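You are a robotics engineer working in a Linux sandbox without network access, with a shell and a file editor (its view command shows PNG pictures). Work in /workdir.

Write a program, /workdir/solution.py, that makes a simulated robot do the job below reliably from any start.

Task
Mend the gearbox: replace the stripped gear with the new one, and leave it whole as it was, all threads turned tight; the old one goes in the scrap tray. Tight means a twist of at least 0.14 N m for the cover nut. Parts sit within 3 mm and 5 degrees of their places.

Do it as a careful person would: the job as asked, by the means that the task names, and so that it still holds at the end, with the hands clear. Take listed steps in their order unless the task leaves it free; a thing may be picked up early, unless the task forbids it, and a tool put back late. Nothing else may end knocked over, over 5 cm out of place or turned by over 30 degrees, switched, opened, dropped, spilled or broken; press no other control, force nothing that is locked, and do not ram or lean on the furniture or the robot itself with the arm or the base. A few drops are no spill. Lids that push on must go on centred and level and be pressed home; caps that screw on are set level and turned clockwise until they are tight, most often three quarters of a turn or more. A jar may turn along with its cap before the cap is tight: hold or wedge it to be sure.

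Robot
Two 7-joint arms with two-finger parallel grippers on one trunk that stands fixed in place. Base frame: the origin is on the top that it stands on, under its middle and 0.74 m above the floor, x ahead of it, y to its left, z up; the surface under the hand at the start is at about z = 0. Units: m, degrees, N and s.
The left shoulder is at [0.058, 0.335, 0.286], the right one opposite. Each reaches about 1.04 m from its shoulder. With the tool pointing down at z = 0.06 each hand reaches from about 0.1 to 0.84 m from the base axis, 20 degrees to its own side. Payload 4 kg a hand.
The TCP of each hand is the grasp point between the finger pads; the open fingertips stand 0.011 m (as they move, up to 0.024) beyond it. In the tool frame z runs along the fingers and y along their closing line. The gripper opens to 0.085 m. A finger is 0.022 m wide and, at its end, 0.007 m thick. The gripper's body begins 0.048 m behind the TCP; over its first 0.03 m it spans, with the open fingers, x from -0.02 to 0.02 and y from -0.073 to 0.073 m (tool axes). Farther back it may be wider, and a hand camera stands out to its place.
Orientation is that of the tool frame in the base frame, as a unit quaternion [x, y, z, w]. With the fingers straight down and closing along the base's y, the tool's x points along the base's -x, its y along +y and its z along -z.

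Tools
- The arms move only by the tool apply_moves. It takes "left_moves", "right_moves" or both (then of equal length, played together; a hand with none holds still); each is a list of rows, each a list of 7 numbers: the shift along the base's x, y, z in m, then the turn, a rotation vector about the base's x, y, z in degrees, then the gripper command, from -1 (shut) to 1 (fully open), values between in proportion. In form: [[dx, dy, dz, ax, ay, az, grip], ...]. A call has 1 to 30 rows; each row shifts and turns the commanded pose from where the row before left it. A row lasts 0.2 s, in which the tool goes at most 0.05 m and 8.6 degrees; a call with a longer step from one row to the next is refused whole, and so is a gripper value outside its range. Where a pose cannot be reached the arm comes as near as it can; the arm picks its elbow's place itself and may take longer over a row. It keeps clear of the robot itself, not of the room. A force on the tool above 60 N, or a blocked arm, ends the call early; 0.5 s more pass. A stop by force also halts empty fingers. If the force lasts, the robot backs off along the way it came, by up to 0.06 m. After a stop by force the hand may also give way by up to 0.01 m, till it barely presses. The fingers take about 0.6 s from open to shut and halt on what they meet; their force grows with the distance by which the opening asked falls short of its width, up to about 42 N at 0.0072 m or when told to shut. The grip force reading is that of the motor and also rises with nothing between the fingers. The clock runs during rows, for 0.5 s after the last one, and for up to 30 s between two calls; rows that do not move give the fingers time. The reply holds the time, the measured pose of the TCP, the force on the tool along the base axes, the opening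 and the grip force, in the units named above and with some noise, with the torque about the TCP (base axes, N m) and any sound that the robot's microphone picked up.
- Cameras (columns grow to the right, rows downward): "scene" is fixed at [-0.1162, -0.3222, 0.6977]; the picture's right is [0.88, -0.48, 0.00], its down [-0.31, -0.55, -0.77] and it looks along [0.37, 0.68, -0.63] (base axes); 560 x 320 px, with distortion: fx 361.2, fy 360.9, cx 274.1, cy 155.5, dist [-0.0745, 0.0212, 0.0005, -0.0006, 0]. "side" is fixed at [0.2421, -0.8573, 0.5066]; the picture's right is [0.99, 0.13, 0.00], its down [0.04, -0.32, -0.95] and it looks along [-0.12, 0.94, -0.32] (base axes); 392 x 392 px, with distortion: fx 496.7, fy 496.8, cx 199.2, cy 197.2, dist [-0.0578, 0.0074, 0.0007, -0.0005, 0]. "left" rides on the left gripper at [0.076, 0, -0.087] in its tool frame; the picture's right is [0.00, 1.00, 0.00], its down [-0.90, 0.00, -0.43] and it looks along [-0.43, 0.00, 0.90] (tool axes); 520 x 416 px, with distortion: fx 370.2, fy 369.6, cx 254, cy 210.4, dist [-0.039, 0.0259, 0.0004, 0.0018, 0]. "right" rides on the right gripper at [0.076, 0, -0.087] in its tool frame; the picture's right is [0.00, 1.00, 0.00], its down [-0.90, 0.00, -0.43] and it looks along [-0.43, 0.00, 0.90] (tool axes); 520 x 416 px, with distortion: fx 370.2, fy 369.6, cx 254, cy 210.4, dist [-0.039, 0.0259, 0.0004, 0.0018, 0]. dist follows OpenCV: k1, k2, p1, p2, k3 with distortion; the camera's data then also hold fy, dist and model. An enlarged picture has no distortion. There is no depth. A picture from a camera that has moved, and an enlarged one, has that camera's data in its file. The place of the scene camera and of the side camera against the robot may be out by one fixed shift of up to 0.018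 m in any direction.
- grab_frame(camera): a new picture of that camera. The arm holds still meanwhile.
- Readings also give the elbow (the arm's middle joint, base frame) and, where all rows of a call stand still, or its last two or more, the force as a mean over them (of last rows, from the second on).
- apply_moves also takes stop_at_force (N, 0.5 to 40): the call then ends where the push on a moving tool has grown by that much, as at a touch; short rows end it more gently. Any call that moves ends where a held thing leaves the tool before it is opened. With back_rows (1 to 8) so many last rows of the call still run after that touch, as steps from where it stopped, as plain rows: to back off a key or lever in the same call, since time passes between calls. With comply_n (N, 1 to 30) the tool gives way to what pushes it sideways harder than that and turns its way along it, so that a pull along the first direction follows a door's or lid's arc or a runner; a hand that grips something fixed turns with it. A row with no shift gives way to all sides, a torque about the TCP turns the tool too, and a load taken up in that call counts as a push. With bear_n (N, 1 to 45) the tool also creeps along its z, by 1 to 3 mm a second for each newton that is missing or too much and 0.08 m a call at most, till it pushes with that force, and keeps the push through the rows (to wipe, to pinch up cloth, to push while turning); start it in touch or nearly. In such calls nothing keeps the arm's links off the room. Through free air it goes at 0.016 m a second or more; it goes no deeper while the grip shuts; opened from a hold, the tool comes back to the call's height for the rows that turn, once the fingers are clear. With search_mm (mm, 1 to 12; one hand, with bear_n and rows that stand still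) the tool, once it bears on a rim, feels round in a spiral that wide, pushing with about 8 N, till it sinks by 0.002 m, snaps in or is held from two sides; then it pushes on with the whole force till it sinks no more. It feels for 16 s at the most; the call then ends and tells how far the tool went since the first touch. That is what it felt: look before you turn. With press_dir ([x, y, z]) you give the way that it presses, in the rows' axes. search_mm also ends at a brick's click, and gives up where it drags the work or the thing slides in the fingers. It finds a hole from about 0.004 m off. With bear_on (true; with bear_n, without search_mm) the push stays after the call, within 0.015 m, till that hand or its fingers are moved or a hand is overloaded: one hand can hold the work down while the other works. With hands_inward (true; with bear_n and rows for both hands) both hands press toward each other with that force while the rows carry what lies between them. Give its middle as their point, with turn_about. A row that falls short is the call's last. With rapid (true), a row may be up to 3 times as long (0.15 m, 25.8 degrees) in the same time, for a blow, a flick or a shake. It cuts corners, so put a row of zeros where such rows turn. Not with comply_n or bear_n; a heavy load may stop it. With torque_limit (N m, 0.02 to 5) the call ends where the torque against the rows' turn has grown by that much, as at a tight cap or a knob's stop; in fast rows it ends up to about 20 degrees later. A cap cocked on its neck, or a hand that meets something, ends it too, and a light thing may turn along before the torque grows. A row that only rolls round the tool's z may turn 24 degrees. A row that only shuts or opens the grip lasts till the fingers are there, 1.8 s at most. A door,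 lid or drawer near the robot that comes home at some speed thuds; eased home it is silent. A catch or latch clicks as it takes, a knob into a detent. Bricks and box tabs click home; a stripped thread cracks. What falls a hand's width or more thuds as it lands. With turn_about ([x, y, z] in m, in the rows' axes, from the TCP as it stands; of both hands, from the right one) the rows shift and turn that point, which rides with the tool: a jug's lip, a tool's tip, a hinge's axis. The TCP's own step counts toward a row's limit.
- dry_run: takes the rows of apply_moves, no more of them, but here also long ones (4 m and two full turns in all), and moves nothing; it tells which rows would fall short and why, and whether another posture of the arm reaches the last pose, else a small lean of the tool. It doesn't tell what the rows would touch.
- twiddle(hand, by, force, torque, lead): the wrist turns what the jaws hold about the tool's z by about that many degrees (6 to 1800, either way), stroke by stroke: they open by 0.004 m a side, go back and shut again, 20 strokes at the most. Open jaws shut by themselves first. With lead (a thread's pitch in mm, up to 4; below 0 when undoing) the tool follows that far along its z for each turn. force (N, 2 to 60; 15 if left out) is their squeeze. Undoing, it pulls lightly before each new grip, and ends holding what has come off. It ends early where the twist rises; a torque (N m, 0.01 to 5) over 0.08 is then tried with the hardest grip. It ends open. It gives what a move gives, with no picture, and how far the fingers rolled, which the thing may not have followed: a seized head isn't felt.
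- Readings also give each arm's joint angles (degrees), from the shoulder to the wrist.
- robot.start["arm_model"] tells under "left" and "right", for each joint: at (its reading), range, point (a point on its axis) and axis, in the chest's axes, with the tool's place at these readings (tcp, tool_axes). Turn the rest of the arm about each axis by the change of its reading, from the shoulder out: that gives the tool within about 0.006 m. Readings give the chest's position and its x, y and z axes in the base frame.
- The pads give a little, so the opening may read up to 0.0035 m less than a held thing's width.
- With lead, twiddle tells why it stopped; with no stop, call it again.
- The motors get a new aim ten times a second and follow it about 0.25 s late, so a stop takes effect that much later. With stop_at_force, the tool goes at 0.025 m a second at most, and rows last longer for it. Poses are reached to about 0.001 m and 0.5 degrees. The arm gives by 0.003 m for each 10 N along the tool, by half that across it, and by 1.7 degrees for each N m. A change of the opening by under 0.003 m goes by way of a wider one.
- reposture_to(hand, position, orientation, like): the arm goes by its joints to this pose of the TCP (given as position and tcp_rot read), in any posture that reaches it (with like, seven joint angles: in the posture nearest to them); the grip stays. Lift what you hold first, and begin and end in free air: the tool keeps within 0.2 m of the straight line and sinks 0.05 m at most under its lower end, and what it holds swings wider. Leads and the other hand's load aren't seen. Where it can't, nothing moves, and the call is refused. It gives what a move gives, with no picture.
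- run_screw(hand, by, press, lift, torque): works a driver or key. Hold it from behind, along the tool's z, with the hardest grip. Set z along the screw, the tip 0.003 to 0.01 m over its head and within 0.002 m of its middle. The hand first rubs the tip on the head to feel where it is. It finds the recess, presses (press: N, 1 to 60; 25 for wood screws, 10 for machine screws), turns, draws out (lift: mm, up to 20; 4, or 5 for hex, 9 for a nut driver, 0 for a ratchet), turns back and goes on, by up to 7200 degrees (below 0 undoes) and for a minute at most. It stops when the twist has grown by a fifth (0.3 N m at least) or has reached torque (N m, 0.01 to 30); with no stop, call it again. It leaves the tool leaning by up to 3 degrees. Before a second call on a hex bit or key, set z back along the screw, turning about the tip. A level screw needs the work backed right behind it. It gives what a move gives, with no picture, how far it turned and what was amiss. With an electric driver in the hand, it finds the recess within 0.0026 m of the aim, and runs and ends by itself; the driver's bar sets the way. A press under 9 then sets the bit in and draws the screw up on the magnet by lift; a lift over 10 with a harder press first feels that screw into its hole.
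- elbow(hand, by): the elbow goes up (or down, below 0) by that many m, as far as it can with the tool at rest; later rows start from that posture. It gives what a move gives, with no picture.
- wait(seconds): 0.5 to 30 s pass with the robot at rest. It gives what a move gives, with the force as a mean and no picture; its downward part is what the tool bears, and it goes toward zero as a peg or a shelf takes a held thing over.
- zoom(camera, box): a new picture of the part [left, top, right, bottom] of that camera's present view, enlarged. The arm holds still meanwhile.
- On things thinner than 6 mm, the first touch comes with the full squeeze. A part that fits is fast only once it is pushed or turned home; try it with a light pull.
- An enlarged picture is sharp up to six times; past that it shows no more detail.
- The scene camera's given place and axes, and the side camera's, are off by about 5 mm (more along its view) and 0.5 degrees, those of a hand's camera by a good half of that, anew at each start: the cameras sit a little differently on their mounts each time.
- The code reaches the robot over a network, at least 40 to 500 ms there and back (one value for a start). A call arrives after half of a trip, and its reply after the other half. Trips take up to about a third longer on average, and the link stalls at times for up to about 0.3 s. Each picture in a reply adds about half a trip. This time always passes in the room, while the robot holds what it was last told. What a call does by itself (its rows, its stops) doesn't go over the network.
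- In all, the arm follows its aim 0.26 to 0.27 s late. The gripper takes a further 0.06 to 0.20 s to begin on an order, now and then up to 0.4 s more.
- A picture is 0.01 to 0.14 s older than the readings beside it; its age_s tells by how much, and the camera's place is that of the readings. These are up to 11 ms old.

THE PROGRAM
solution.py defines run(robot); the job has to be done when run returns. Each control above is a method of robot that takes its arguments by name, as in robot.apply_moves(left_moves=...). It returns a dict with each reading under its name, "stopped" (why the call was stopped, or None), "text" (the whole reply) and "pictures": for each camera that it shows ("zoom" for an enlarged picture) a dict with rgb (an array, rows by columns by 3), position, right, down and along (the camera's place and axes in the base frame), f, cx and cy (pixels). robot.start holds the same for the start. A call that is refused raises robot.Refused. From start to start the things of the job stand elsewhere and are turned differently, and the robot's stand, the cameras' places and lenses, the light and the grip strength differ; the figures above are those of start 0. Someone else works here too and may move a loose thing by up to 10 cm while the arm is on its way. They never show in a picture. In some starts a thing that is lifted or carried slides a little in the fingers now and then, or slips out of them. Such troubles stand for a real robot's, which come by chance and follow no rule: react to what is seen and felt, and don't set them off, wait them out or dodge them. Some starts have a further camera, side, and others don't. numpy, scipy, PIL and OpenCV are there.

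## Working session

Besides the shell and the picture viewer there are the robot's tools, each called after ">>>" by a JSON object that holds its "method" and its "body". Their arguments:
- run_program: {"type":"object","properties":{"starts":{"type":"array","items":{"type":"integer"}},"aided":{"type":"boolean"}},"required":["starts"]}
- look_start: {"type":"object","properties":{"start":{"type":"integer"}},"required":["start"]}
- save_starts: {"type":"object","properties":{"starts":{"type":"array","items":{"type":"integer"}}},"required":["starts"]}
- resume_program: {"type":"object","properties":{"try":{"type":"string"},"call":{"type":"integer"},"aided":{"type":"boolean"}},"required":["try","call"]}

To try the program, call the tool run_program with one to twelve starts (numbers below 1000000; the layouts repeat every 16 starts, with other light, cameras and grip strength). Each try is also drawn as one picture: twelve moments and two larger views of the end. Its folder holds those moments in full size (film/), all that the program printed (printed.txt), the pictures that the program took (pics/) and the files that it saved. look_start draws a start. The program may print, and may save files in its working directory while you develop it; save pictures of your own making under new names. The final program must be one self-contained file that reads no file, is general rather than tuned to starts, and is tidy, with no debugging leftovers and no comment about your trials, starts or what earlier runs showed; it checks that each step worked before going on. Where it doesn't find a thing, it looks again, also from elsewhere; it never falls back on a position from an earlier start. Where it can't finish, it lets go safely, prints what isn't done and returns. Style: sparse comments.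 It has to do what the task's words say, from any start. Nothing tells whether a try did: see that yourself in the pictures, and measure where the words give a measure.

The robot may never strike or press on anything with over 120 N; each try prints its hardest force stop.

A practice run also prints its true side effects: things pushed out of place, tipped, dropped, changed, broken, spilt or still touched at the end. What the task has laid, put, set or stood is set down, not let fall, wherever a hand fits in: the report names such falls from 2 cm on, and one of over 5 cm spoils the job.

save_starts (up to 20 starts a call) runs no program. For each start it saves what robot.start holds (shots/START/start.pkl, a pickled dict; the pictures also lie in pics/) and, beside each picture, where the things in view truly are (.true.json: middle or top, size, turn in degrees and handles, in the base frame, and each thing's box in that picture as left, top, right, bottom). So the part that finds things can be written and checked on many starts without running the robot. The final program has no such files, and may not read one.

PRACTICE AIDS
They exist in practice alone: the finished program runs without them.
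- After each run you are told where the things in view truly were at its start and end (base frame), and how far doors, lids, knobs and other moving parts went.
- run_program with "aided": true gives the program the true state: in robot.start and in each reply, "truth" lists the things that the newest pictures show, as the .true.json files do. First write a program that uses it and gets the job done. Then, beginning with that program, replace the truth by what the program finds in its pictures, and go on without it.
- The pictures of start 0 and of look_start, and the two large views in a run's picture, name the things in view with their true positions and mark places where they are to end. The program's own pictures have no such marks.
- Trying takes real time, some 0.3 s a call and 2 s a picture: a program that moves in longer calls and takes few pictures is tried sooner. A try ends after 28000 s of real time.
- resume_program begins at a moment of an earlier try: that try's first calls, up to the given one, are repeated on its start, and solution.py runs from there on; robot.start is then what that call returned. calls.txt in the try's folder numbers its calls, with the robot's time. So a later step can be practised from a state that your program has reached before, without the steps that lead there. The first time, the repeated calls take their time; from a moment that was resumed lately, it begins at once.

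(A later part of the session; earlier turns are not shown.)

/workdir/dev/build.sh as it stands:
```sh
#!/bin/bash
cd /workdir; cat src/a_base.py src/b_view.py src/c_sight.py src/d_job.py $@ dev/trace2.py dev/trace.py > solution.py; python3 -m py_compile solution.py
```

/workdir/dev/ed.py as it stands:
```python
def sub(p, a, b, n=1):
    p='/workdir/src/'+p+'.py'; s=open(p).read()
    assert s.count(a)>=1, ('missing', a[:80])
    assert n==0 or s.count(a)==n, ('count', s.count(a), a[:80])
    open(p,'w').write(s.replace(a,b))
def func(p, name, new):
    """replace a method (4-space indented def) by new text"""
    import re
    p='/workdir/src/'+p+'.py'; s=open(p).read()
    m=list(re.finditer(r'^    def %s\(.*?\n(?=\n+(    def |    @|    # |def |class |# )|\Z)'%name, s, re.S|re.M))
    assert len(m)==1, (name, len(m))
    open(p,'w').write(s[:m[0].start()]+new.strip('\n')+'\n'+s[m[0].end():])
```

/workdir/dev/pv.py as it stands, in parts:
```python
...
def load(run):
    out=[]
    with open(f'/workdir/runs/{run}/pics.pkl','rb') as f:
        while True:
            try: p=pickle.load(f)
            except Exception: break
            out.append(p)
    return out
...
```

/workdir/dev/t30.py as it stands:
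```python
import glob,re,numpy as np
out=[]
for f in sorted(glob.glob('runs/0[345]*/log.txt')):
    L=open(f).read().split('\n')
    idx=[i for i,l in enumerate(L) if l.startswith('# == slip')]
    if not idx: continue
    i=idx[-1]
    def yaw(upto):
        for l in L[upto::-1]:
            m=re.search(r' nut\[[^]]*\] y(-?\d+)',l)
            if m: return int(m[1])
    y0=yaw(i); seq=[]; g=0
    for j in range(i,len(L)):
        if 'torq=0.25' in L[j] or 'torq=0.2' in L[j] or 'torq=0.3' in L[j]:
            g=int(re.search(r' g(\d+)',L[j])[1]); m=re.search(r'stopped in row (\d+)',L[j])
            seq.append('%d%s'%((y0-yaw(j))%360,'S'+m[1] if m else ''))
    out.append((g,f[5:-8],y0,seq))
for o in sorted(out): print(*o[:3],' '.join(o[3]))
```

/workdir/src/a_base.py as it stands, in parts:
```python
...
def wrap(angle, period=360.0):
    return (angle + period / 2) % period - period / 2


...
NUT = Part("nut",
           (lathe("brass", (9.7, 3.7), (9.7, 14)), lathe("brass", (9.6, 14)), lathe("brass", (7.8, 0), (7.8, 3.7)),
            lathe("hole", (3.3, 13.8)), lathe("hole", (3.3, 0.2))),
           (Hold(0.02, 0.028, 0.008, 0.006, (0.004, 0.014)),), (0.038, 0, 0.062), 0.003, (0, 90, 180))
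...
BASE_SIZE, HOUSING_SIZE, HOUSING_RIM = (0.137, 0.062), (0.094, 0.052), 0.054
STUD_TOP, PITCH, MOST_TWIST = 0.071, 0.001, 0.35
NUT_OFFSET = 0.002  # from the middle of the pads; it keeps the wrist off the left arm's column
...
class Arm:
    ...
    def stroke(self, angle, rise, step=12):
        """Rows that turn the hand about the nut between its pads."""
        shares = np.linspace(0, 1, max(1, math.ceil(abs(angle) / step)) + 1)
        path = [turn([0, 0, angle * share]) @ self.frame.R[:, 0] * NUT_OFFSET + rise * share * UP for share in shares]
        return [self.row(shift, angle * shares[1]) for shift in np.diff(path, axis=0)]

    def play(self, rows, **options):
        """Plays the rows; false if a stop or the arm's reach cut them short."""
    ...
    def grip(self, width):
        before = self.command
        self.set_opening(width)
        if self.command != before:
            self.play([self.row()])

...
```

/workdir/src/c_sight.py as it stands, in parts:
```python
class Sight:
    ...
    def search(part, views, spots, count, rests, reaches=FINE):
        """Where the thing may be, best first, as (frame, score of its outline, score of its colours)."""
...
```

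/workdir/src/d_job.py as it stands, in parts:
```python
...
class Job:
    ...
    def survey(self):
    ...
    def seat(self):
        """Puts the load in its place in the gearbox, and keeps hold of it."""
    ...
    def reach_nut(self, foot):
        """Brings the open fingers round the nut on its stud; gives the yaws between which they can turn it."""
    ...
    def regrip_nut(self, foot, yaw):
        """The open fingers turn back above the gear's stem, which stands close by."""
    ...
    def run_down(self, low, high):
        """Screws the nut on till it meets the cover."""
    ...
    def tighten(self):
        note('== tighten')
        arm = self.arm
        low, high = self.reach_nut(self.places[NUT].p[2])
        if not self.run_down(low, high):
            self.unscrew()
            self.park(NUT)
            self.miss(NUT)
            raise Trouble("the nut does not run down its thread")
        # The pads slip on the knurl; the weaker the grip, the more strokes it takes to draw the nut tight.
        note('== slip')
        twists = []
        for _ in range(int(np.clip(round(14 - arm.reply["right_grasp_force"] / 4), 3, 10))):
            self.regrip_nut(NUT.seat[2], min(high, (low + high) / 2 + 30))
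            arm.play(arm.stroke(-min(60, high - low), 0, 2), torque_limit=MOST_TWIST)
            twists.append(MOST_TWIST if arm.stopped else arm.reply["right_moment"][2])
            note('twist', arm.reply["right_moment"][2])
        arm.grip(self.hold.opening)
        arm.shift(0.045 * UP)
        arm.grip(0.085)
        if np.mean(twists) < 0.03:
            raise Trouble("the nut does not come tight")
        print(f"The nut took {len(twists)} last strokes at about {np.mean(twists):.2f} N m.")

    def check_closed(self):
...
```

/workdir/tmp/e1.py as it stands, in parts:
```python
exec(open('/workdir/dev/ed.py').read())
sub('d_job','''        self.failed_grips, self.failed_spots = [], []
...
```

```bash
cd /workdir; for r in 053_start96 053_start104; do awk '/== tighten/{f=1} f' runs/$r/log.txt | grep -v " dry " | tail -32 | cut -c1-175; echo; done
```

```text
355 app19 t596.5 [158.8 229.2 92.0] y-92.6 l0.2 F[-0.3, -0.2, -0.4] M[0.0, -0.03, 0.0] w27.8 g0  E[16, -4, 57] 
356 app1 t597.3 [159.9 229.9 91.8] y-92.7 l0.2 F[-0.3, 0.4, 0.8] M[0.01, 0.0, 0.03] w27.8 g0  E[16, -4, 57] 
357 app1 t598.6 [160.2 229.8 91.8] y-92.8 l0.2 F[0.5, -0.1, 0.3] M[0.04, -0.02, -0.02] w20.1 g43  E[16, -4, 57] 
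358 app17 t602.6 [159.3 225.5 91.3] y-285.3 l0.1 F[2.3, -1.4, 0.3] M[0.0, -0.07, 0.02] w20.1 g43 torq=0.08 E[2, -1, 56] nut[160, 228, 70] y-94 t0 
359 app20 t607.4 [158.7 229.4 91.7] y-92.8 l0.1 F[0.6, -0.2, 0.3] M[0.01, 0.0, -0.02] w27.5 g0  E[16, -4, 57] 
360 app1 t608.2 [159.1 229.5 90.2] y-92.8 l0.1 F[0.2, 0.3, 1.0] M[-0.03, 0.02, 0.04] w27.5 g0  E[16, -4, 57] 
361 app1 t609.5 [160.1 229.6 90.7] y-92.8 l0.1 F[1.2, 0.0, 0.2] M[-0.01, -0.01, -0.01] w20.2 g43  E[16, -3, 57] nut[160, 227, 70] y-93 t0 
362 app17 t613.5 [159.5 225.2 90.1] y-285.2 l0.2 F[2.4, -2.6, -0.6] M[0.07, 0.11, -0.02] w20.2 g43 torq=0.08 E[2, -1, 56] nut[160, 228, 69] y74 t0 
363 app20 t618.3 [158.9 230.5 91.5] y-92.8 l0.3 F[-1.1, 0.6, -0.6] M[0.01, 0.03, -0.01] w28.0 g0  E[16, -4, 57] 
364 app1 t619.1 [159.6 229.7 90.0] y-92.8 l0.2 F[-0.6, -0.4, 0.4] M[0.02, 0.01, 0.01] w28.0 g0  E[16, -3, 57] 
365 app1 t620.2 [160.0 229.6 89.9] y-92.8 l0.2 F[1.1, 0.7, 0.4] M[0.05, 0.02, 0.0] w20.1 g43  E[16, -3, 57] 
366 app17 t621.8 [161.6 228.9 89.9] y-137.5 l0.3 F[0.2, 0.2, -1.2] M[-0.05, 0.02, -0.06] w20.1 g43 torq=0.08 E[13, -3, 57] nut[160, 227, 69] y29 t0 stopped in row 6 (right han
367 pic gap nut
# nut gap -0.5069 0.77 err [-0.4, 0.4, -0.5] t0/0
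# == slip
368 app5 t623.9 [161.5 228.0 90.5] y-158.8 l0.2 F[0.6, 1.2, -0.5] M[0.05, 0.01, -0.02] w27.5 g0  E[11, -3, 58] nut[160, 228, 69] y29 t0 
369 app1 t625.2 [161.5 228.1 90.9] y-158.8 l0.2 F[-1.1, 0.2, -0.2] M[0.05, -0.04, -0.01] w20.0 g43  E[11, -3, 58] 
370 app30 t632.2 [161.9 227.2 90.9] y-188.1 l0.2 F[-0.6, -0.6, 0.1] M[0.14, -0.04, -0.19] w20.0 g43 torq=0.25 E[9, -3, 57] nut[160, 228, 69] y10 t0 stopped in row 16 (right ha
# twist -0.19
371 app6 t634.2 [161.7 228.1 89.5] y-158.4 l0.2 F[0.2, 0.5, 0.4] M[0.01, 0.01, 0.01] w27.6 g0  E[12, -3, 57] nut[160, 228, 69] y11 t0 
372 app1 t635.5 [161.0 227.8 89.6] y-158.5 l0.4 F[-0.8, 1.0, 0.8] M[0.04, 0.04, -0.09] w20.0 g43  E[11, -3, 58] 
373 app30 t636.5 [161.0 227.8 89.6] y-160.0 l0.2 F[-0.4, 0.6, -0.8] M[0.11, -0.06, -0.09] w20.0 g42 torq=0.25 E[12, -3, 57] nut[160, 228, 69] y9 t0 stopped in row 3 (right han
# twist -0.09
374 app1 t637.9 [161.0 227.7 89.6] y-159.9 l0.2 F[-0.5, -0.2, 0.2] M[0.02, 0.01, -0.02] w27.7 g0  E[12, -3, 57] 
375 app5 t639.6 [161.4 227.6 134.7] y-159.9 l0.2 F[-1.3, 0.2, -0.6] M[0.04, 0.03, -0.02] w27.7 g0  E[11, -4, 59] forme[213, -192, 20] y-88 t0 
376 app1 t641.0 [161.4 227.7 134.5] y-159.9 l0.2 F[0.9, 0.2, -0.6] M[0.01, 0.01, -0.02] w84.9 g0  E[11, -4, 59] 
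378 app15 t645.2 [159.6 189.9 130.1] y-269.9 l0.2 F[-1.1, -0.5, 0.5] M[0.01, 0.03, 0.0] w84.9 g0  E[4, -5, 60] forme[37, -192, 20] y-92 t0 
379 pic look cover
# look cover 0.59 err [-0.5, -1.0, -0.0] t0/0
380 pic gap nut
# nut gap -0.4903 0.84 err [-0.5, -0.5, -0.5] t0/0
381 app5 t647.4 [159.8 189.4 221.5] y-269.9 l0.0 F[-0.7, -0.4, 0.6] M[-0.01, 0.01, 0.01] w84.9 g0  E[3, -8, 63] 

361 app30 t620.1 [162.0 225.6 90.9] y-219.0 l0.2 F[0.7, 2.8, -0.6] M[0.13, -0.02, 0.09] w20.1 g21 torq=0.25 E[7, -3, 57] nut[160, 228, 69] y43 t0 
# twist 0.09
362 app9 t622.7 [161.4 227.0 89.9] y-159.3 l0.5 F[0.6, 0.2, -0.2] M[0.02, -0.01, -0.01] w27.9 g0  E[12, -3, 58] new g[160, 197, 46] y-76 t0 
363 app1 t623.5 [161.4 228.0 90.9] y-159.4 l0.5 F[-0.4, -0.4, 0.0] M[-0.03, 0.02, 0.0] w27.9 g0  E[11, -3, 58] 
364 app1 t624.6 [161.4 228.1 90.8] y-159.4 l0.5 F[-0.4, 0.5, -0.1] M[0.03, 0.01, 0.03] w19.9 g21  E[11, -3, 58] 
365 app30 t634.0 [162.4 225.3 90.3] y-219.3 l0.5 F[0.6, 2.3, -0.4] M[0.01, 0.0, 0.08] w19.9 g20 torq=0.25 E[7, -2, 57] nut[160, 228, 69] y41 t0 
# twist 0.08
366 app9 t636.6 [159.5 228.7 90.2] y-158.9 l0.4 F[-0.5, -0.2, 0.7] M[-0.05, -0.09, 0.01] w28.1 g0  E[12, -3, 58] new g[160, 197, 46] y-74 t0 
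367 app1 t637.4 [162.1 227.8 91.1] y-159.0 l0.4 F[-0.4, 0.2, -0.3] M[0.0, 0.04, -0.01] w28.1 g0  E[12, -4, 58] 
368 app1 t638.4 [161.9 228.1 90.1] y-159.1 l0.4 F[-1.1, 1.8, 0.0] M[0.0, 0.0, -0.08] w20.0 g21  E[12, -3, 58] 
369 app30 t647.8 [163.6 224.2 90.8] y-218.8 l0.2 F[0.8, 3.6, 0.3] M[0.08, -0.01, 0.12] w20.0 g21 torq=0.25 E[7, -3, 57] nut[160, 228, 69] y39 t0 
# twist 0.12
370 app8 t650.2 [161.3 227.2 89.1] y-159.5 l0.3 F[-0.1, -0.4, 0.4] M[0.04, -0.04, -0.03] w28.0 g0  E[11, -3, 57] new g[160, 197, 46] y-73 t0 
371 app1 t651.0 [161.0 228.8 90.9] y-159.6 l0.3 F[0.5, -0.1, -0.8] M[0.0, -0.02, 0.02] w28.0 g0  E[11, -3, 57] 
372 app1 t651.8 [162.0 228.2 89.6] y-159.6 l0.4 F[-0.9, -0.3, 0.1] M[0.01, 0.02, 0.01] w28.0 g0  E[11, -3, 58] 
373 app1 t653.0 [161.7 228.2 90.9] y-159.0 l0.5 F[-0.3, 0.1, -1.3] M[0.08, 0.04, 0.04] w20.3 g21  E[11, -3, 58] 
374 app30 t661.6 [161.5 226.1 90.6] y-219.4 l0.5 F[1.0, 1.0, 1.2] M[0.05, 0.01, 0.06] w20.3 g20 torq=0.25 E[7, -2, 57] nut[160, 228, 69] y38 t0 
# twist 0.06
375 app9 t664.2 [162.4 227.5 91.0] y-158.7 l0.5 F[-0.2, -0.5, 0.8] M[0.02, 0.0, 0.0] w27.9 g0  E[11, -3, 58] 
376 app1 t665.0 [161.5 228.0 90.4] y-158.8 l0.3 F[0.7, -0.2, 0.2] M[-0.03, -0.01, 0.01] w27.9 g0  E[12, -3, 58] 
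377 app1 t666.0 [161.5 228.1 90.3] y-158.8 l0.3 F[0.0, 0.3, 0.1] M[0.01, 0.02, -0.02] w20.1 g21  E[12, -3, 58] 
378 app30 t675.0 [162.1 225.9 89.8] y-218.7 l0.1 F[0.8, 2.5, -0.1] M[0.08, -0.04, 0.11] w20.1 g21 torq=0.25 E[7, -2, 57] nut[160, 228, 69] y37 t0 
# twist 0.11
379 app1 t676.0 [161.0 224.9 89.6] y-218.8 l0.1 F[-0.7, 1.0, -0.9] M[0.04, 0.0, 0.03] w27.9 g0  E[7, -2, 57] new g[160, 197, 46] y-71 t0 
380 app5 t677.8 [160.8 224.8 134.9] y-218.8 l0.1 F[-0.1, 1.0, -0.3] M[0.0, -0.03, -0.01] w27.9 g0  E[7, -4, 59] 
381 app1 t679.2 [160.6 224.6 135.0] y-218.8 l0.2 F[-0.1, -0.1, 0.3] M[-0.01, 0.0, -0.02] w85.4 g0  E[7, -4, 59] 
383 app8 t681.8 [161.5 190.6 130.5] y-270.3 l-0.1 F[-0.3, 0.7, -0.2] M[-0.02, 0.01, 0.01] w85.4 g0  E[3, -5, 60] 
384 pic look cover
# look cover 0.55 err [-0.1, -0.9, -0.0] t0/0
385 pic gap nut
# nut gap -0.0056 0.74 err [-0.5, -0.6, -0.0] t0/0
386 app5 t683.9 [160.7 190.2 220.3] y-270.2 l-0.1 F[0.1, -0.5, 0.7] M[-0.05, 0.02, -0.01] w85.4 g0  E[3, -8, 63] 
```

```bash
cd /workdir; wc -c dev/e1[0-9].py dev/e2[0-2].py; for f in e15 e19 e20 e21 e22; do echo "--- $f"; cut -c1-170 dev/$f.py | head -32; done
```

```text
 1079 dev/e10.py
 1874 dev/e11.py
  561 dev/e12.py
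  957 dev/e13.py
 4214 dev/e14.py
 1032 dev/e15.py
  558 dev/e16.py
 1156 dev/e17.py
 1302 dev/e18.py
 1169 dev/e19.py
  992 dev/e20.py
  648 dev/e21.py
 1706 dev/e22.py
17248 total
--- e15
def run(robot):
    j=Job(robot); a=j.arm; a.left_away(np.array([0.16,0.23])); a.grip(0.028)
    a.follow([[0.25,0.05,0.33,0,0],[0.19,0.12,0.2,0,0],[0.19,0.12,0.2,-150,0],[0.16,0.228,0.12,-150,0]])
    note('noise wait')
    for k in range(8): a.reply=robot.wait(seconds=0.5)
    note('noise still')
    for k in range(8): a.play([a.row()])
    note('noise updown')
    for k in range(8): a.shift([0,0,0.003*(-1)**k])
    P=np.array([0.16,0.228,0.0883,-150,0])
    def regrip():
        a.grip(0.028); a.follow([P]); a.settle(P,0.001); a.grip(0)
    for lim in (0.05,0.08,0.1,0.12,0.14,0.16,0.2):
        note('limit',lim); regrip(); a.play(j.stroke(-30,0,1.0),torque_limit=lim)
    for sp in (4,12,24):
        note('speed',sp); regrip(); a.play(j.stroke(-96,0,sp))
    note('twiddle'); regrip(); a.reply=robot.twiddle(hand='right',by=30,force=40,torque=0.14)
    for lim in (0.05,0.08,0.1,0.12,0.14,0.2):
        note('undo limit',lim); regrip(); a.play(j.stroke(15,0,1.0),torque_limit=lim)
    a.grip(0.028); a.shift([0,0,0.04])
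--- e19
def run(robot):
    j=Job(robot); a=j.arm; a.left_away(np.array([0.16,0.23])); a.grip(0.028)
    a.follow([[0.25,0.05,0.33,0,0],[0.19,0.12,0.2,0,0],[0.19,0.12,0.2,-150,0],[0.16,0.228,0.12,-110,0]])
    P=np.array([0.16,0.228,0.0885,-110,0])
    def regrip(P=P):
        a.grip(0.028); a.follow([P]); a.settle(P); a.grip(0)
    regrip(); strong=a.reply['right_grasp_force']>35
    if strong:
        for k in range(12):
            note('slip'); a.play(j.stroke(-60,0,2.0)); regrip()
    else:
        a.grip(0.028); a.shift([0,0,0.02])
        Q=np.array([0.16,0.228,0.076+0.0243+0.002,-150,0])
        for w in (0.014,0.016,0.014):
            note('press',w); a.grip(w); a.follow([Q]); a.settle(Q)
            a.shift([0,0,-0.004],0.002,stop_at_force=4)
            for k in range(6):
                F=a.force; d=np.r_[F[:2]/1300*0.8,(F[2]-50)/3300*0.8]; d[2]=max(d[2],-0.005)
                a.shift(d,0.002)
            for k in range(5):
                F=a.force; d=np.r_[F[:2]/1300*0.6+0.5*(Q[:2]-a.frame.p[:2]),(F[2]-50)/3300*0.6]
                a.play([a.row(d/6,-2)]*6)
            a.follow([Q+[0,0,0.005,0,0]],0.004)
    a.grip(0.028); a.shift([0,0,0.03])
--- e20
def run(robot):
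    j=Job(robot); a=j.arm; a.left_away(np.array([0.16,0.23])); a.grip(0.028)
    a.follow([[0.25,0.05,0.33,0,0],[0.19,0.12,0.2,0,0],[0.19,0.12,0.2,-150,0],[0.16,0.228,0.12,-150,0]])
    P=np.array([0.16,0.228,0.0885,-150,0]); out=[]
    a.follow([P]); a.settle(P); a.grip(0)
    def rd(tag):
        m=[a.reply['right_moment'][2]]
        for k in range(5): m.append(robot._r.dry_run(right_moves=[[0,0,0,0,0,0,-1]]).get('right_moment',[0,0,9])[2]) if k==0 and not out else None
        r=robot._r.grab_frame(camera='side') if not out else None
        if r: print([k for k in r], m)
        out.append((tag,a.reply['time_s'],a.pose[3],TR.truth['nut']['yaw'],m[0]))
    for cyc in range(2):
        for k in range(30): a.play([a.row(roll=-0.5)]*2); rd('cw')
        for k in range(4): a.reply=robot.wait(seconds=0.5); rd('wait')
        for k in range(34): a.play([a.row(roll=0.5)]*2); rd('ccw')
    pickle.dump(out,open('out.pkl','wb'))
    a.grip(0.028); a.shift([0,0,0.03])
--- e21
def run(robot):
    j=Job(robot); a=j.arm; a.left_away(np.array([0.16,0.23])); a.grip(0.028)
    a.follow([[0.25,0.05,0.33,0,0],[0.19,0.12,0.2,0,0],[0.19,0.12,0.2,-150,0],[0.16,0.228,0.12,-150,0]])
    A=TR.truth['new gear']['centre'][1]>0.3
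    Q=np.array([0.16,0.228,0.076+0.0243+0.002,-150,0])
    for w in (0.012,0.012,0.012,0.012):
        note('press',w); a.grip(w); a.follow([Q]); a.settle(Q)
        a.play([a.row()]*14,bear_n=45,comply_n=1.5)
        for k in range(2):
            if A: a.play([a.row(roll=-1)]*14,bear_n=45,comply_n=1.5)
            else: a.play([a.row(roll=-1)]*14,bear_n=45)
        a.shift([0,0,0.025]); a.grip(0.028)
--- e22


def run(robot):
    j=Job(robot); a=j.arm; j.survey(); rng=np.random.default_rng(int(abs(robot.start['right_position'][1])*1e4))
    def drop(part):
        j.places[part]=j.sight.true(part)
        try: target=j.free_spot()
        except Trouble: target=Frame([0.2,0.02,0])
        goal=j.hold_pose(target.p+UP*rng.uniform(0.03,0.075),a.pose[3])
        poses=j.route(goal) or j.route(j.hold_pose(target.p+UP*0.08,-180))
        rows=a.rows_through(poses[:-1],0.03); a.set_opening(part.opening+0.01)
        for r in rows[-2:]: r[6]=a.command
        a.play(rows[-30:]) if len(rows)<=30 else (a.play(rows[:30]),a.play(rows[30:]))
        j.load=None; a.follow([np.r_[a.pose[:2],0.14,a.pose[3:]]]); a.grip(0.085); a.reply=robot.wait(seconds=2)
        t=TR.truth[part.name]; j.places[part]=j.sight.true(part); c=np.array(t['centre'])
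        print(part.name[:5],[round(x*1000) for x in c],'tilt',t['tilt'],end='; ')
        n=0
        for yaw,lean in ((-270,0),(-180,0),(-90,0),(-225,-25),(-135,0)):
            poses=j.route(np.r_[c[:2]+(attitude(yaw,lean)[:2,2]*-0.09),0.115,yaw,lean])
            if poses and n<4: n+=1; a.follow(poses); j.sight.pic('near '+part.name,np.array(TR.truth[part.name]['centre']),0.075 if part is COVER else 0.05)
    j.undo_nut(); j.draw(0.004); drop(NUT)
    j.pick(COVER); j.draw(0.038); drop(COVER)
    j.pick(SPINDLE); j.draw(0.035); drop(SPINDLE)
    j.pick(OLD_GEAR); j.draw(0.036); drop(OLD_GEAR)
    j.pick(NEW_GEAR); j.draw(0.012); drop(NEW_GEAR)
    for pose in ([0.22, 0.02, 0.28, -180, 8], [0.22, 0.24, 0.28, -180, 8], [0.2, 0.12, 0.28, -255, 8], [0.16, 0.12, 0.28, -110, 8]):
        a.follow([np.r_[a.pose[:2],0.28,a.pose[3:]],pose]); j.sight.pic('after')
```

```bash
cd /workdir; python3 dev/t30.py | head -48 | cut -c1-90; ls -d runs/*resum* runs/*from* 2>/dev/null | head; ls runs | grep -v "^0[0-5][0-9]_start[0-9]*$" | head
```

```text
20 047_start80 49 14 15 17 19 20 21 22
21 032_start20 57 10 13 16 17 18 19 19
21 053_start104 58 11 13 15 17 19 20 21
22 032_start18 48 12 14 16 18 19 20
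22 032_start22 56 11 13 16 18 20 21 22
22 040_start53 126 6 9 10 11 12 13 14
22 046_start74 53 8 9 12 14 16 17 17
22 050_start78 24 7 9 10 12 14 15 16
22 051_start88 42 13 16 17 19 20 21 22
22 053_start100 53 9 11 12 14 15 15
23 053_start97 60 14 16 17 19 20 21
25 032_start25 -43 16 19 21 22 23 24
25 051_start85 -116 14 16 17 19 20 21
25 053_start103 54 13 14 16 17 19 20
26 032_start19 59 15 19 21 22 23
26 046_start72 58 16 19 20 22 23 24
26 051_start93 0 17 19 20 22 23
27 032_start21 -171 13 15 16 18 20
27 046_start67 56 12 14 16 18 19
27 047_start77 1 17 19 21 22 23
28 032_start17 58 13 15 17 19 20
28 047_start82 155 12 15 17 18 20
29 050_start82 39 14 16 18 19 21
29 050_start92 4 17 19 20 22 23
29 053_start102 57 16 18 21 22 24
29 053_start110 29 12 14 16 18 19
30 035_start34 63 17 20 22 24
30 047_start76 26 14 17 19 21 22
30 050_start69 -117 17 19 21 23
30 051_start76 27 14 16 18 20
30 053_start106 56 16 18 19 21 22
30 053_start98 57 13 15 17 19
31 046_start70 60 18 20 23 25
31 047_start69 146 19 21 23 24
31 047_start81 56 13 16 18 20
32 032_start23 45 19 21S15 22S16
32 046_start65 44 14 16 18 20
32 047_start83 -98 16 19 20 22
32 051_start83 -18 13 15S23 17 19
33 046_start64 30 17 19 21 23S25
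33 050_start91 57 16 18 20 22
33 053_start99 63 13 16 18 20
34 047_start79 57 15 18 20 22
34 051_start95 58 19 20S8 20S9
34 053_start94 -4 16 19 21 22
35 040_start51 58 15 18 20
35 046_start73 -2 17 19 21
36 040_start42 83 17 18S19 19S18
```

```bash
cd /workdir; for f in e16 e17 e18; do echo "--- $f"; cut -c1-150 dev/$f.py | tail -n +4; done; for d in runs/02[0-8]_*; do echo "$d $(grep -c . $d/log.txt) $(grep '^#' $d/log.txt | head -3 | tr '\n' ' ' | cut -c1-60) $(ls $d | grep -c out.pkl)"; done
```

```text
--- e16
    P=np.array([0.16,0.228,0.076+0.0243+0.002,-150,0])
    for w,f in ((0.014,15),(0.014,25),(0.014,35),(0.010,45),(0.014,45),(0.016,45)):
        note('press',w,f); a.grip(w); a.follow([P]); a.settle(P,0.0008)
        a.play([a.row()]*6,bear_n=f)
        a.play(j.stroke(-40,0,2.0),bear_n=f)
        a.shift([0,0,0.02])
    a.grip(0.028); a.shift([0,0,0.02])
--- e17
    P=np.array([0.16,0.228,0.0883,-150,0])
    def regrip(P=P):
        a.grip(0.028); a.follow([P]); a.settle(P,0.001); a.grip(0)
    note('plain'); regrip(); a.play(j.stroke(-60,0,3.0)); a.grip(0.028); a.shift([0,0,0.03])
    for w,d in ((0.0135,0.004),(0.012,0.006),(0.0105,0.008),(0.009,0.009)):
        note('wedge',w,d)
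        Q=np.array([0.16+0.023,0.228,0.0883,-170,0]); x=attitude(-170)[:,0]; Q[:2]=P[:2]+x[:2]*0.023
        a.follow([Q+[0,0,0.03,0,0]]); a.grip(w); a.follow([Q]); a.settle(Q,0.001)
        a.shift(-x*0.008,0.001,stop_at_force=3)
        a.shift(-x*d*0.5,0.001); a.shift(-x*d*0.5,0.001)
        C=np.array([0.16,0.228,0.0883])
        for k in range(2):
            rows=[]; p=a.aim.p.copy()
            for i in range(10):
                q=C+turn([0,0,-1.5])@(p-C); rows.append(a.row(q-p,-1.5)); p=q
            a.play(rows)
        a.shift(a.frame.R[:,0]*0.016,0.002); a.shift([0,0,0.03])
    a.grip(0.028); a.shift([0,0,0.02])
--- e18
    P=np.array([0.16,0.228,0.0905,-150,0]); C=np.array([0.16,0.228,0.071])
    def regrip(P=P):
        a.grip(0.028); a.follow([P]); a.settle(P); a.grip(0)
    def cock(tilts,rolls):
        rows=[]; R=a.aim.R.copy(); R0=R.copy(); t=r=0; p=a.aim.p.copy(); arm=R0.T@(p-C); 
        for dt,dr in zip(tilts,rolls):
            t+=dt; r+=dr; Q=turn([0,0,r])@R0@turn([t,0,0]); q=C+Q@arm
            rows.append([*(q-p),*Rotation.from_matrix(Q@R.T).as_rotvec(degrees=True),a.command]); R=Q; p=q
        a.play(rows)
    V={'static':([1]*5+[0]*15,[0]*5+[-2]*15),'slow':([0.4]*25,[-1.5]*25),'mid':([1]*10,[-3]*10),'fast':([3]*4,[-6]*4),'rock':(([2]*3+[-2]*6+[2]*3)*2,[
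    weak=TR.truth['new gear']['centre'][1]>0.3
    order=['static','slow','mid','fast','rock'] if weak else ['rock','fast','mid','slow','static']
    for name in order:
        for k in range(2):
            note(name); regrip(); cock(*V[name])
        note('undo')
        for k in range(5):
            regrip(); cock([1]*10,[1.2]*10)
            if TR.truth['nut']['yaw']>-97: break
    a.grip(0.028); a.follow([P+[0,0,0.03,0,0]])
runs/020_start1 403 # == undo # span [-285, -75] # turned 2304.0  0
runs/021_start0 121 # noise wait # noise still # noise updown  0
runs/021_start1 125 # noise wait # noise still # noise updown  0
runs/022_start1 53 # press 0.014 15 # press 0.014 25 # press 0.014 35  0
runs/022_start2 51 # press 0.014 15 # press 0.014 25 # press 0.014 35  0
runs/023_start2 66 # pull # plain # impact  0
runs/024_start2 62 # plain # wedge 0.0135 0.004 # wedge 0.012 0.006  0
runs/025_start1 156 # static # static # undo  0
runs/025_start2 166 # rock # rock # undo  0
runs/026_start0 94 # slip # slip # slip  0
runs/026_start2 73 # press 0.014 # press 0.016 # press 0.014  0
runs/027_start0 146  1
runs/027_start5 150  1
runs/028_start1 44 # press 0.012 # press 0.012 # press 0.012  0
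runs/028_start2 39 # press 0.012 # press 0.012 # press 0.012  0
```

```bash
cd /workdir; python3 - <<'E'
import pickle,numpy as np
for r in ('027_start0','027_start5'):
    o=pickle.load(open(f'runs/{r}/out.pkl','rb'))
    print(r,' '.join('%s%d:%.0f'%(t[0][0] if t[0]!='ccw' else 'u',t[3],100*t[4]) for t in o[:68]))
E
cat > dev/x9.py <<'E'

def work(self):
    self.survey(); arm = self.arm
    low, high = self.reach_nut(NUT.seat[2]); mid = min(high, (low + high) / 2 + 30); grip = arm.grip
    yaw = lambda: TR.truth['nut']['yaw']
    def probe(tag):
        self.regrip_nut(NUT.seat[2], mid); out = []; y0 = yaw()
        for k in range(12):
            arm.play(arm.stroke(-3, 0, 1.5)); out.append((arm.reply['right_moment'][2], wrap(y0 - yaw())))
        print(tag, 'g%.0f at %.0f:' % (arm.reply['right_grasp_force'], y0), ' '.join('%.0f/%.0f' % (100 * m, a) for m, a in out))
    probe('as found')
    for strokes in (9, 1, 9):
        self.regrip_nut(NUT.seat[2], low); arm.play(arm.stroke(high - low, 0.0004, 6))
        self.run_down(low, high); y0 = yaw(); tw = []
        arm.grip = lambda w: grip(w or 0.0166)
        for _ in range(strokes):
            self.regrip_nut(NUT.seat[2], mid); g = arm.reply['right_grasp_force']
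            arm.play(arm.stroke(-60, 0, 2), torque_limit=MOST_TWIST); tw.append(arm.reply['right_moment'][2])
        arm.grip = grip
        probe('%d weak g%.0f read %.2f went %.0f;' % (strokes, g, np.mean(tw), wrap(y0 - yaw())))
    arm.grip(0.028)
Job.work = work
E
dev/build.sh dev/x9.py
```

```text
027_start0 c-91:6 c-92:9 c-93:5 c-94:7 c-94:11 c-96:3 c-96:7 c-97:8 c-98:11 c-99:9 c-100:11 c-101:11 c-102:16 c-102:14 c-103:15 c-104:13 c-104:20 c-104:24 c-105:13 c-106:16 c-106:12 c-107:13 c-107:22 c-108:18 c-108:22 c-108:21 c-108:15 c-109:23 c-109:20 c-109:18 w-109:8 w-109:5 w-109:-2 w-109:-4 u-109:-9 u-109:-18 u-108:-23 u-107:-1 u-106:-15 u-105:-13 u-104:-7 u-103:-15 u-102:-4 u-101:-18 u-100:-8 u-99:-4 u-98:-13 u-97:-9 u-96:-5 u-95:0 u-94:-4 u-93:0 u-92:-6 u-91:0 u-90:-4 u-89:-7 u-88:-4 u-87:6 u-86:1 u-85:-7 u-84:-3 u-83:-5 u-82:-3 u-81:-5 u-80:-5 u-79:0 u-78:-1 u-78:-3
027_start5 c-90:3 c-90:8 c-90:4 c-90:7 c-90:4 c-90:4 c-90:1 c-90:7 c-90:4 c-90:5 c-90:7 c-90:2 c-90:2 c-90:4 c-90:3 c-90:7 c-90:7 c-90:4 c-90:7 c-90:6 c-90:6 c-90:8 c-90:7 c-90:6 c-90:7 c-90:8 c-90:9 c-90:5 c-90:7 c-90:6 w-90:9 w-90:7 w-90:5 w-90:6 u-90:5 u-90:-1 u-90:8 u-90:6 u-90:8 u-90:5 u-90:5 u-90:1 u-90:3 u-90:2 u-90:4 u-90:4 u-90:7 u-90:2 u-90:3 u-90:2 u-90:5 u-90:6 u-90:5 u-90:4 u-90:5 u-90:0 u-90:5 u-90:-4 u-90:3 u-90:2 u-90:3 u-90:4 u-90:3 u-90:3 u-90:3 u-90:2 u-90:-1 u-90:5
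```

>>> {"method": "run_program", "body": {"starts": [96,71,66], "aided": true}}

```text
start 96: the program ran to its end; ended at 395 s after 203 calls; force stops 0; side effects: none; picture: runs/056_start96/film.png
truly, at the start (base frame, m): new gear middle [0.262, 0.419, 0.024], turned -95.0 degrees; clutch spindle middle [0.16, 0.173, 0.057], turned -90.0 degrees; gear cover middle [0.16, 0.19, 0.058], turned -90.0 degrees; cover nut middle [0.16, 0.228, 0.069], turned -90.0 degrees; stripped gear middle [0.16, 0.197, 0.046], turned -90.0 degrees; scrap tray top [0.177, 0.039, 0.004], turned -106.0 degrees; gearbox leaflet middle [0.391, 0.153, 0.133], turned -90.0 degrees; scrap tray middle [0.177, 0.039, 0.013], turned -106.0 degrees; gear block middle [0.17, 0.335, 0.009], turned -90.0 degrees; former cheek middle [0.213, -0.192, 0.02], turned -88.0 degrees
truly, at the end (base frame, m): new gear middle [0.262, 0.419, 0.024], turned -95.0 degrees; clutch spindle middle [0.16, 0.173, 0.057], turned -90.0 degrees; gear cover middle [0.16, 0.19, 0.058], turned -91.0 degrees; cover nut middle [0.16, 0.228, 0.069], turned -111.0 degrees; stripped gear middle [0.16, 0.197, 0.046], turned 3.0 degrees; scrap tray top [0.177, 0.039, 0.004], turned -106.0 degrees; gear block middle [0.17, 0.335, 0.009], turned -90.0 degrees; gearbox leaflet middle [0.391, 0.153, 0.133], turned -90.0 degrees; scrap tray middle [0.177, 0.039, 0.013], turned -106.0 degrees
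as found g43 at -90: 12/3 12/6 11/9 11/11 15/14 22/15 21/17 28/18 22/19 19/20 22/20 17/21
9 weak g16 read 0.06 went 9; g42 at -103: 14/0 20/1 16/3 21/4 26/5 25/6 18/6 23/6 28/6 26/7 29/7 23/7
1 weak g16 read 0.05 went 6; g43 at -96: 10/3 11/5 24/8 22/10 16/11 21/13 14/13 18/13 18/14 20/14 22/14 18/15
9 weak g17 read 0.06 went 11; g42 at -103: 18/1 16/2 17/3 23/4 23/5 19/6 26/6 25/6 25/6 23/7 22/7 21/8
The gearbox is mended.
sim 395 s, real 472 s, 203 calls

start 71: the program ran to its end; ended at 411 s after 208 calls; force stops 0; side effects: none; picture: runs/056_start71/film.png
truly, at the start (base frame, m): new gear middle [0.085, 0.101, 0.024], turned -32.0 degrees; clutch spindle middle [0.16, 0.173, 0.057], turned -90.0 degrees; gear cover middle [0.16, 0.19, 0.058], turned -90.0 degrees; cover nut middle [0.16, 0.228, 0.069], turned -90.0 degrees; stripped gear middle [0.16, 0.197, 0.046], turned -90.0 degrees; scrap tray top [0.168, -0.001, 0.004], turned -79.0 degrees; gearbox leaflet middle [0.379, 0.157, 0.133], turned -90.0 degrees; scrap tray middle [0.168, -0.001, 0.013], turned -79.0 degrees; gear block middle [0.17, 0.335, 0.009], turned -90.0 degrees; former cheek middle [0.213, -0.192, 0.02], turned -88.0 degrees
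truly, at the end (base frame, m): new gear middle [0.085, 0.101, 0.024], turned -32.0 degrees; clutch spindle middle [0.16, 0.173, 0.057], turned -90.0 degrees; gear cover middle [0.16, 0.19, 0.058], turned -91.0 degrees; cover nut middle [0.16, 0.228, 0.069], turned -110.0 degrees; stripped gear middle [0.16, 0.197, 0.046], turned -82.0 degrees; scrap tray top [0.168, -0.001, 0.004], turned -79.0 degrees; gear block middle [0.17, 0.335, 0.009], turned -90.0 degrees; gearbox leaflet middle [0.379, 0.157, 0.133], turned -90.0 degrees; scrap tray middle [0.168, -0.001, 0.013], turned -79.0 degrees
as found g44 at -90: 8/3 10/6 11/9 13/12 14/13 18/15 19/16 19/17 24/19 27/19 17/20 21/20
9 weak g17 read 0.07 went 10; g44 at -103: 17/0 15/1 10/2 21/4 22/5 18/5 15/5 22/6 21/6 27/7 18/7 24/7
1 weak g17 read 0.10 went 2; g44 at -95: 9/3 12/6 20/9 23/11 29/13 16/13 20/13 20/14 18/14 21/15 22/15 19/15
9 weak g17 read 0.06 went 13; g44 at -103: 11/0 18/1 17/2 17/3 21/4 16/4 19/5 25/5 20/6 27/7 18/7 17/7
The gearbox is mended.
sim 411 s, real 490 s, 208 calls

start 66: the program ran to its end; ended at 411 s after 193 calls; force stops 0; side effects: none; picture: runs/056_start66/film.png
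truly, at the start (base frame, m): new gear middle [0.241, 0.186, 0.024], turned 70.0 degrees; clutch spindle middle [0.16, 0.173, 0.057], turned -90.0 degrees; gear cover middle [0.16, 0.19, 0.058], turned -90.0 degrees; cover nut middle [0.16, 0.228, 0.069], turned -90.0 degrees; stripped gear middle [0.16, 0.197, 0.046], turned -90.0 degrees; scrap tray top [0.044, 0.172, 0.004], turned -12.0 degrees; gearbox leaflet middle [0.391, 0.178, 0.133], turned -90.0 degrees; former cheek middle [0.213, -0.192, 0.02], turned -88.0 degrees; gear block middle [0.17, 0.335, 0.009], turned -90.0 degrees
truly, at the end (base frame, m): new gear middle [0.241, 0.186, 0.024], turned 70.0 degrees; clutch spindle middle [0.16, 0.173, 0.057], turned -90.0 degrees; gear cover middle [0.16, 0.19, 0.058], turned -91.0 degrees; cover nut middle [0.16, 0.228, 0.069], turned -110.0 degrees; stripped gear middle [0.16, 0.197, 0.046], turned -10.0 degrees; scrap tray top [0.044, 0.172, 0.004], turned -12.0 degrees; gear block middle [0.17, 0.335, 0.009], turned -90.0 degrees; scrap tray middle [0.044, 0.172, 0.013], turned -12.0 degrees; gearbox leaflet middle [0.391, 0.178, 0.133], turned -90.0 degrees
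as found g41 at -90: 5/3 8/6 13/9 18/11 16/13 15/15 23/16 25/18 20/18 26/20 21/20 21/20
9 weak g20 read 0.08 went 17; g41 at -106: 15/0 12/0 18/1 11/1 27/2 16/2 21/2 23/3 28/3 22/4 26/4 26/4
1 weak g18 read 0.07 went 8; g40 at -98: 8/3 21/6 15/7 28/8 27/9 18/10 21/10 23/11 22/11 23/12 19/12 22/12
9 weak g19 read 0.06 went 15; g41 at -106: 16/0 15/1 17/1 24/1 19/1 19/2 21/2 20/2 18/3 19/3 17/4 26/4
The gearbox is mended.
sim 411 s, real 494 s, 193 calls
```

```bash
cd /workdir; python3 - <<'E'
import glob,re,numpy as np
out=[]
for f in sorted(glob.glob('runs/05[0-3]*/log.txt')):
    v=[float(m[1]) for l in open(f) for m in [re.search(r'M\[\S+, \S+, (\S+)\] w2[78]\.\d g0 ',l)] if m]
    if len(v)>20: out.append('%.0f±%.0f'%(1000*np.mean(v),1000*np.std(v)))
print(' '.join(out))
E
grep -o "nut\[[^]]*\] y-*[0-9]*" runs/026_start0/log.txt | awk '{printf "%s ",$NF}'; grep -ci "crack" runs/026_start0/log.txt
cat > tmp/e.py <<'E'
exec(open('/workdir/dev/ed.py').read())
sub('d_job','''        # The pads slip on the knurl; the weaker the grip, the more strokes it takes to draw the nut tight.
''','''        # The pads slip on the knurl, yet each stroke draws the nut tighter: the less twist they give, the more strokes.
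''')
sub('d_job','''        for _ in range(int(np.clip(round(14 - arm.reply["right_grasp_force"] / 4), 3, 10))):
''','''        while sum(twists) < 8 * TIGHT and len(twists) < 24:
''')
sub('d_job','''        if np.mean(twists) < 0.03:
''','''        if sum(twists) < 8 * TIGHT:
''')
sub('d_job','''        print(f"The nut took {len(twists)} last strokes at about {np.mean(twists):.2f} N m.")
''','''        print(f"The nut was drawn tight in {len(twists)} strokes, the pads slipping at about {np.mean(twists):.2f} N m.")
''')
sub('a_base','STUD_TOP, PITCH, MOST_TWIST = 0.071, 0.001, 0.35','STUD_TOP, PITCH, TIGHT, MOST_TWIST = 0.071, 0.001, 0.14, 0.35')
E
python3 tmp/e.py
cat > dev/x10.py <<'E'

def work(self):
    self.survey(); arm = self.arm
    low, high = self.reach_nut(NUT.seat[2])
    self.regrip_nut(NUT.seat[2], low); arm.play(arm.stroke(high - low, 0.0004, 6))
    regrip, seq = self.regrip_nut, []
    def again(*a):
        seq.append('%.0f' % wrap(-90 - TR.truth['nut']['yaw'])); regrip(*a); again.g = arm.reply['right_grasp_force']
    self.regrip_nut = again
    self.tighten()
    print('g%.0f' % again.g, *seq, 'END %.0f' % wrap(-90 - TR.truth['nut']['yaw']))
Job.work = work
E
dev/build.sh dev/x10.py
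```

```text
0±21 2±20 5±19 -1±18 -4±26 -5±20 1±17 -0±23 -3±22 0±21 3±19 -2±18 0±21 1±19 -2±23 -2±18 -0±21 1±20 -2±17 -5±22 -1±20 -5±20 -1±21 2±22 -1±17 1±19 3±21 1±21 2±17 5±25 -5±18 -3±19 1±22 1±20 1±22 0±20
y-90 y-111 y-112 y-114 y-115 y-117 y-118 y-119 y-120 y-121 y-122 y-123 y-124 0
```

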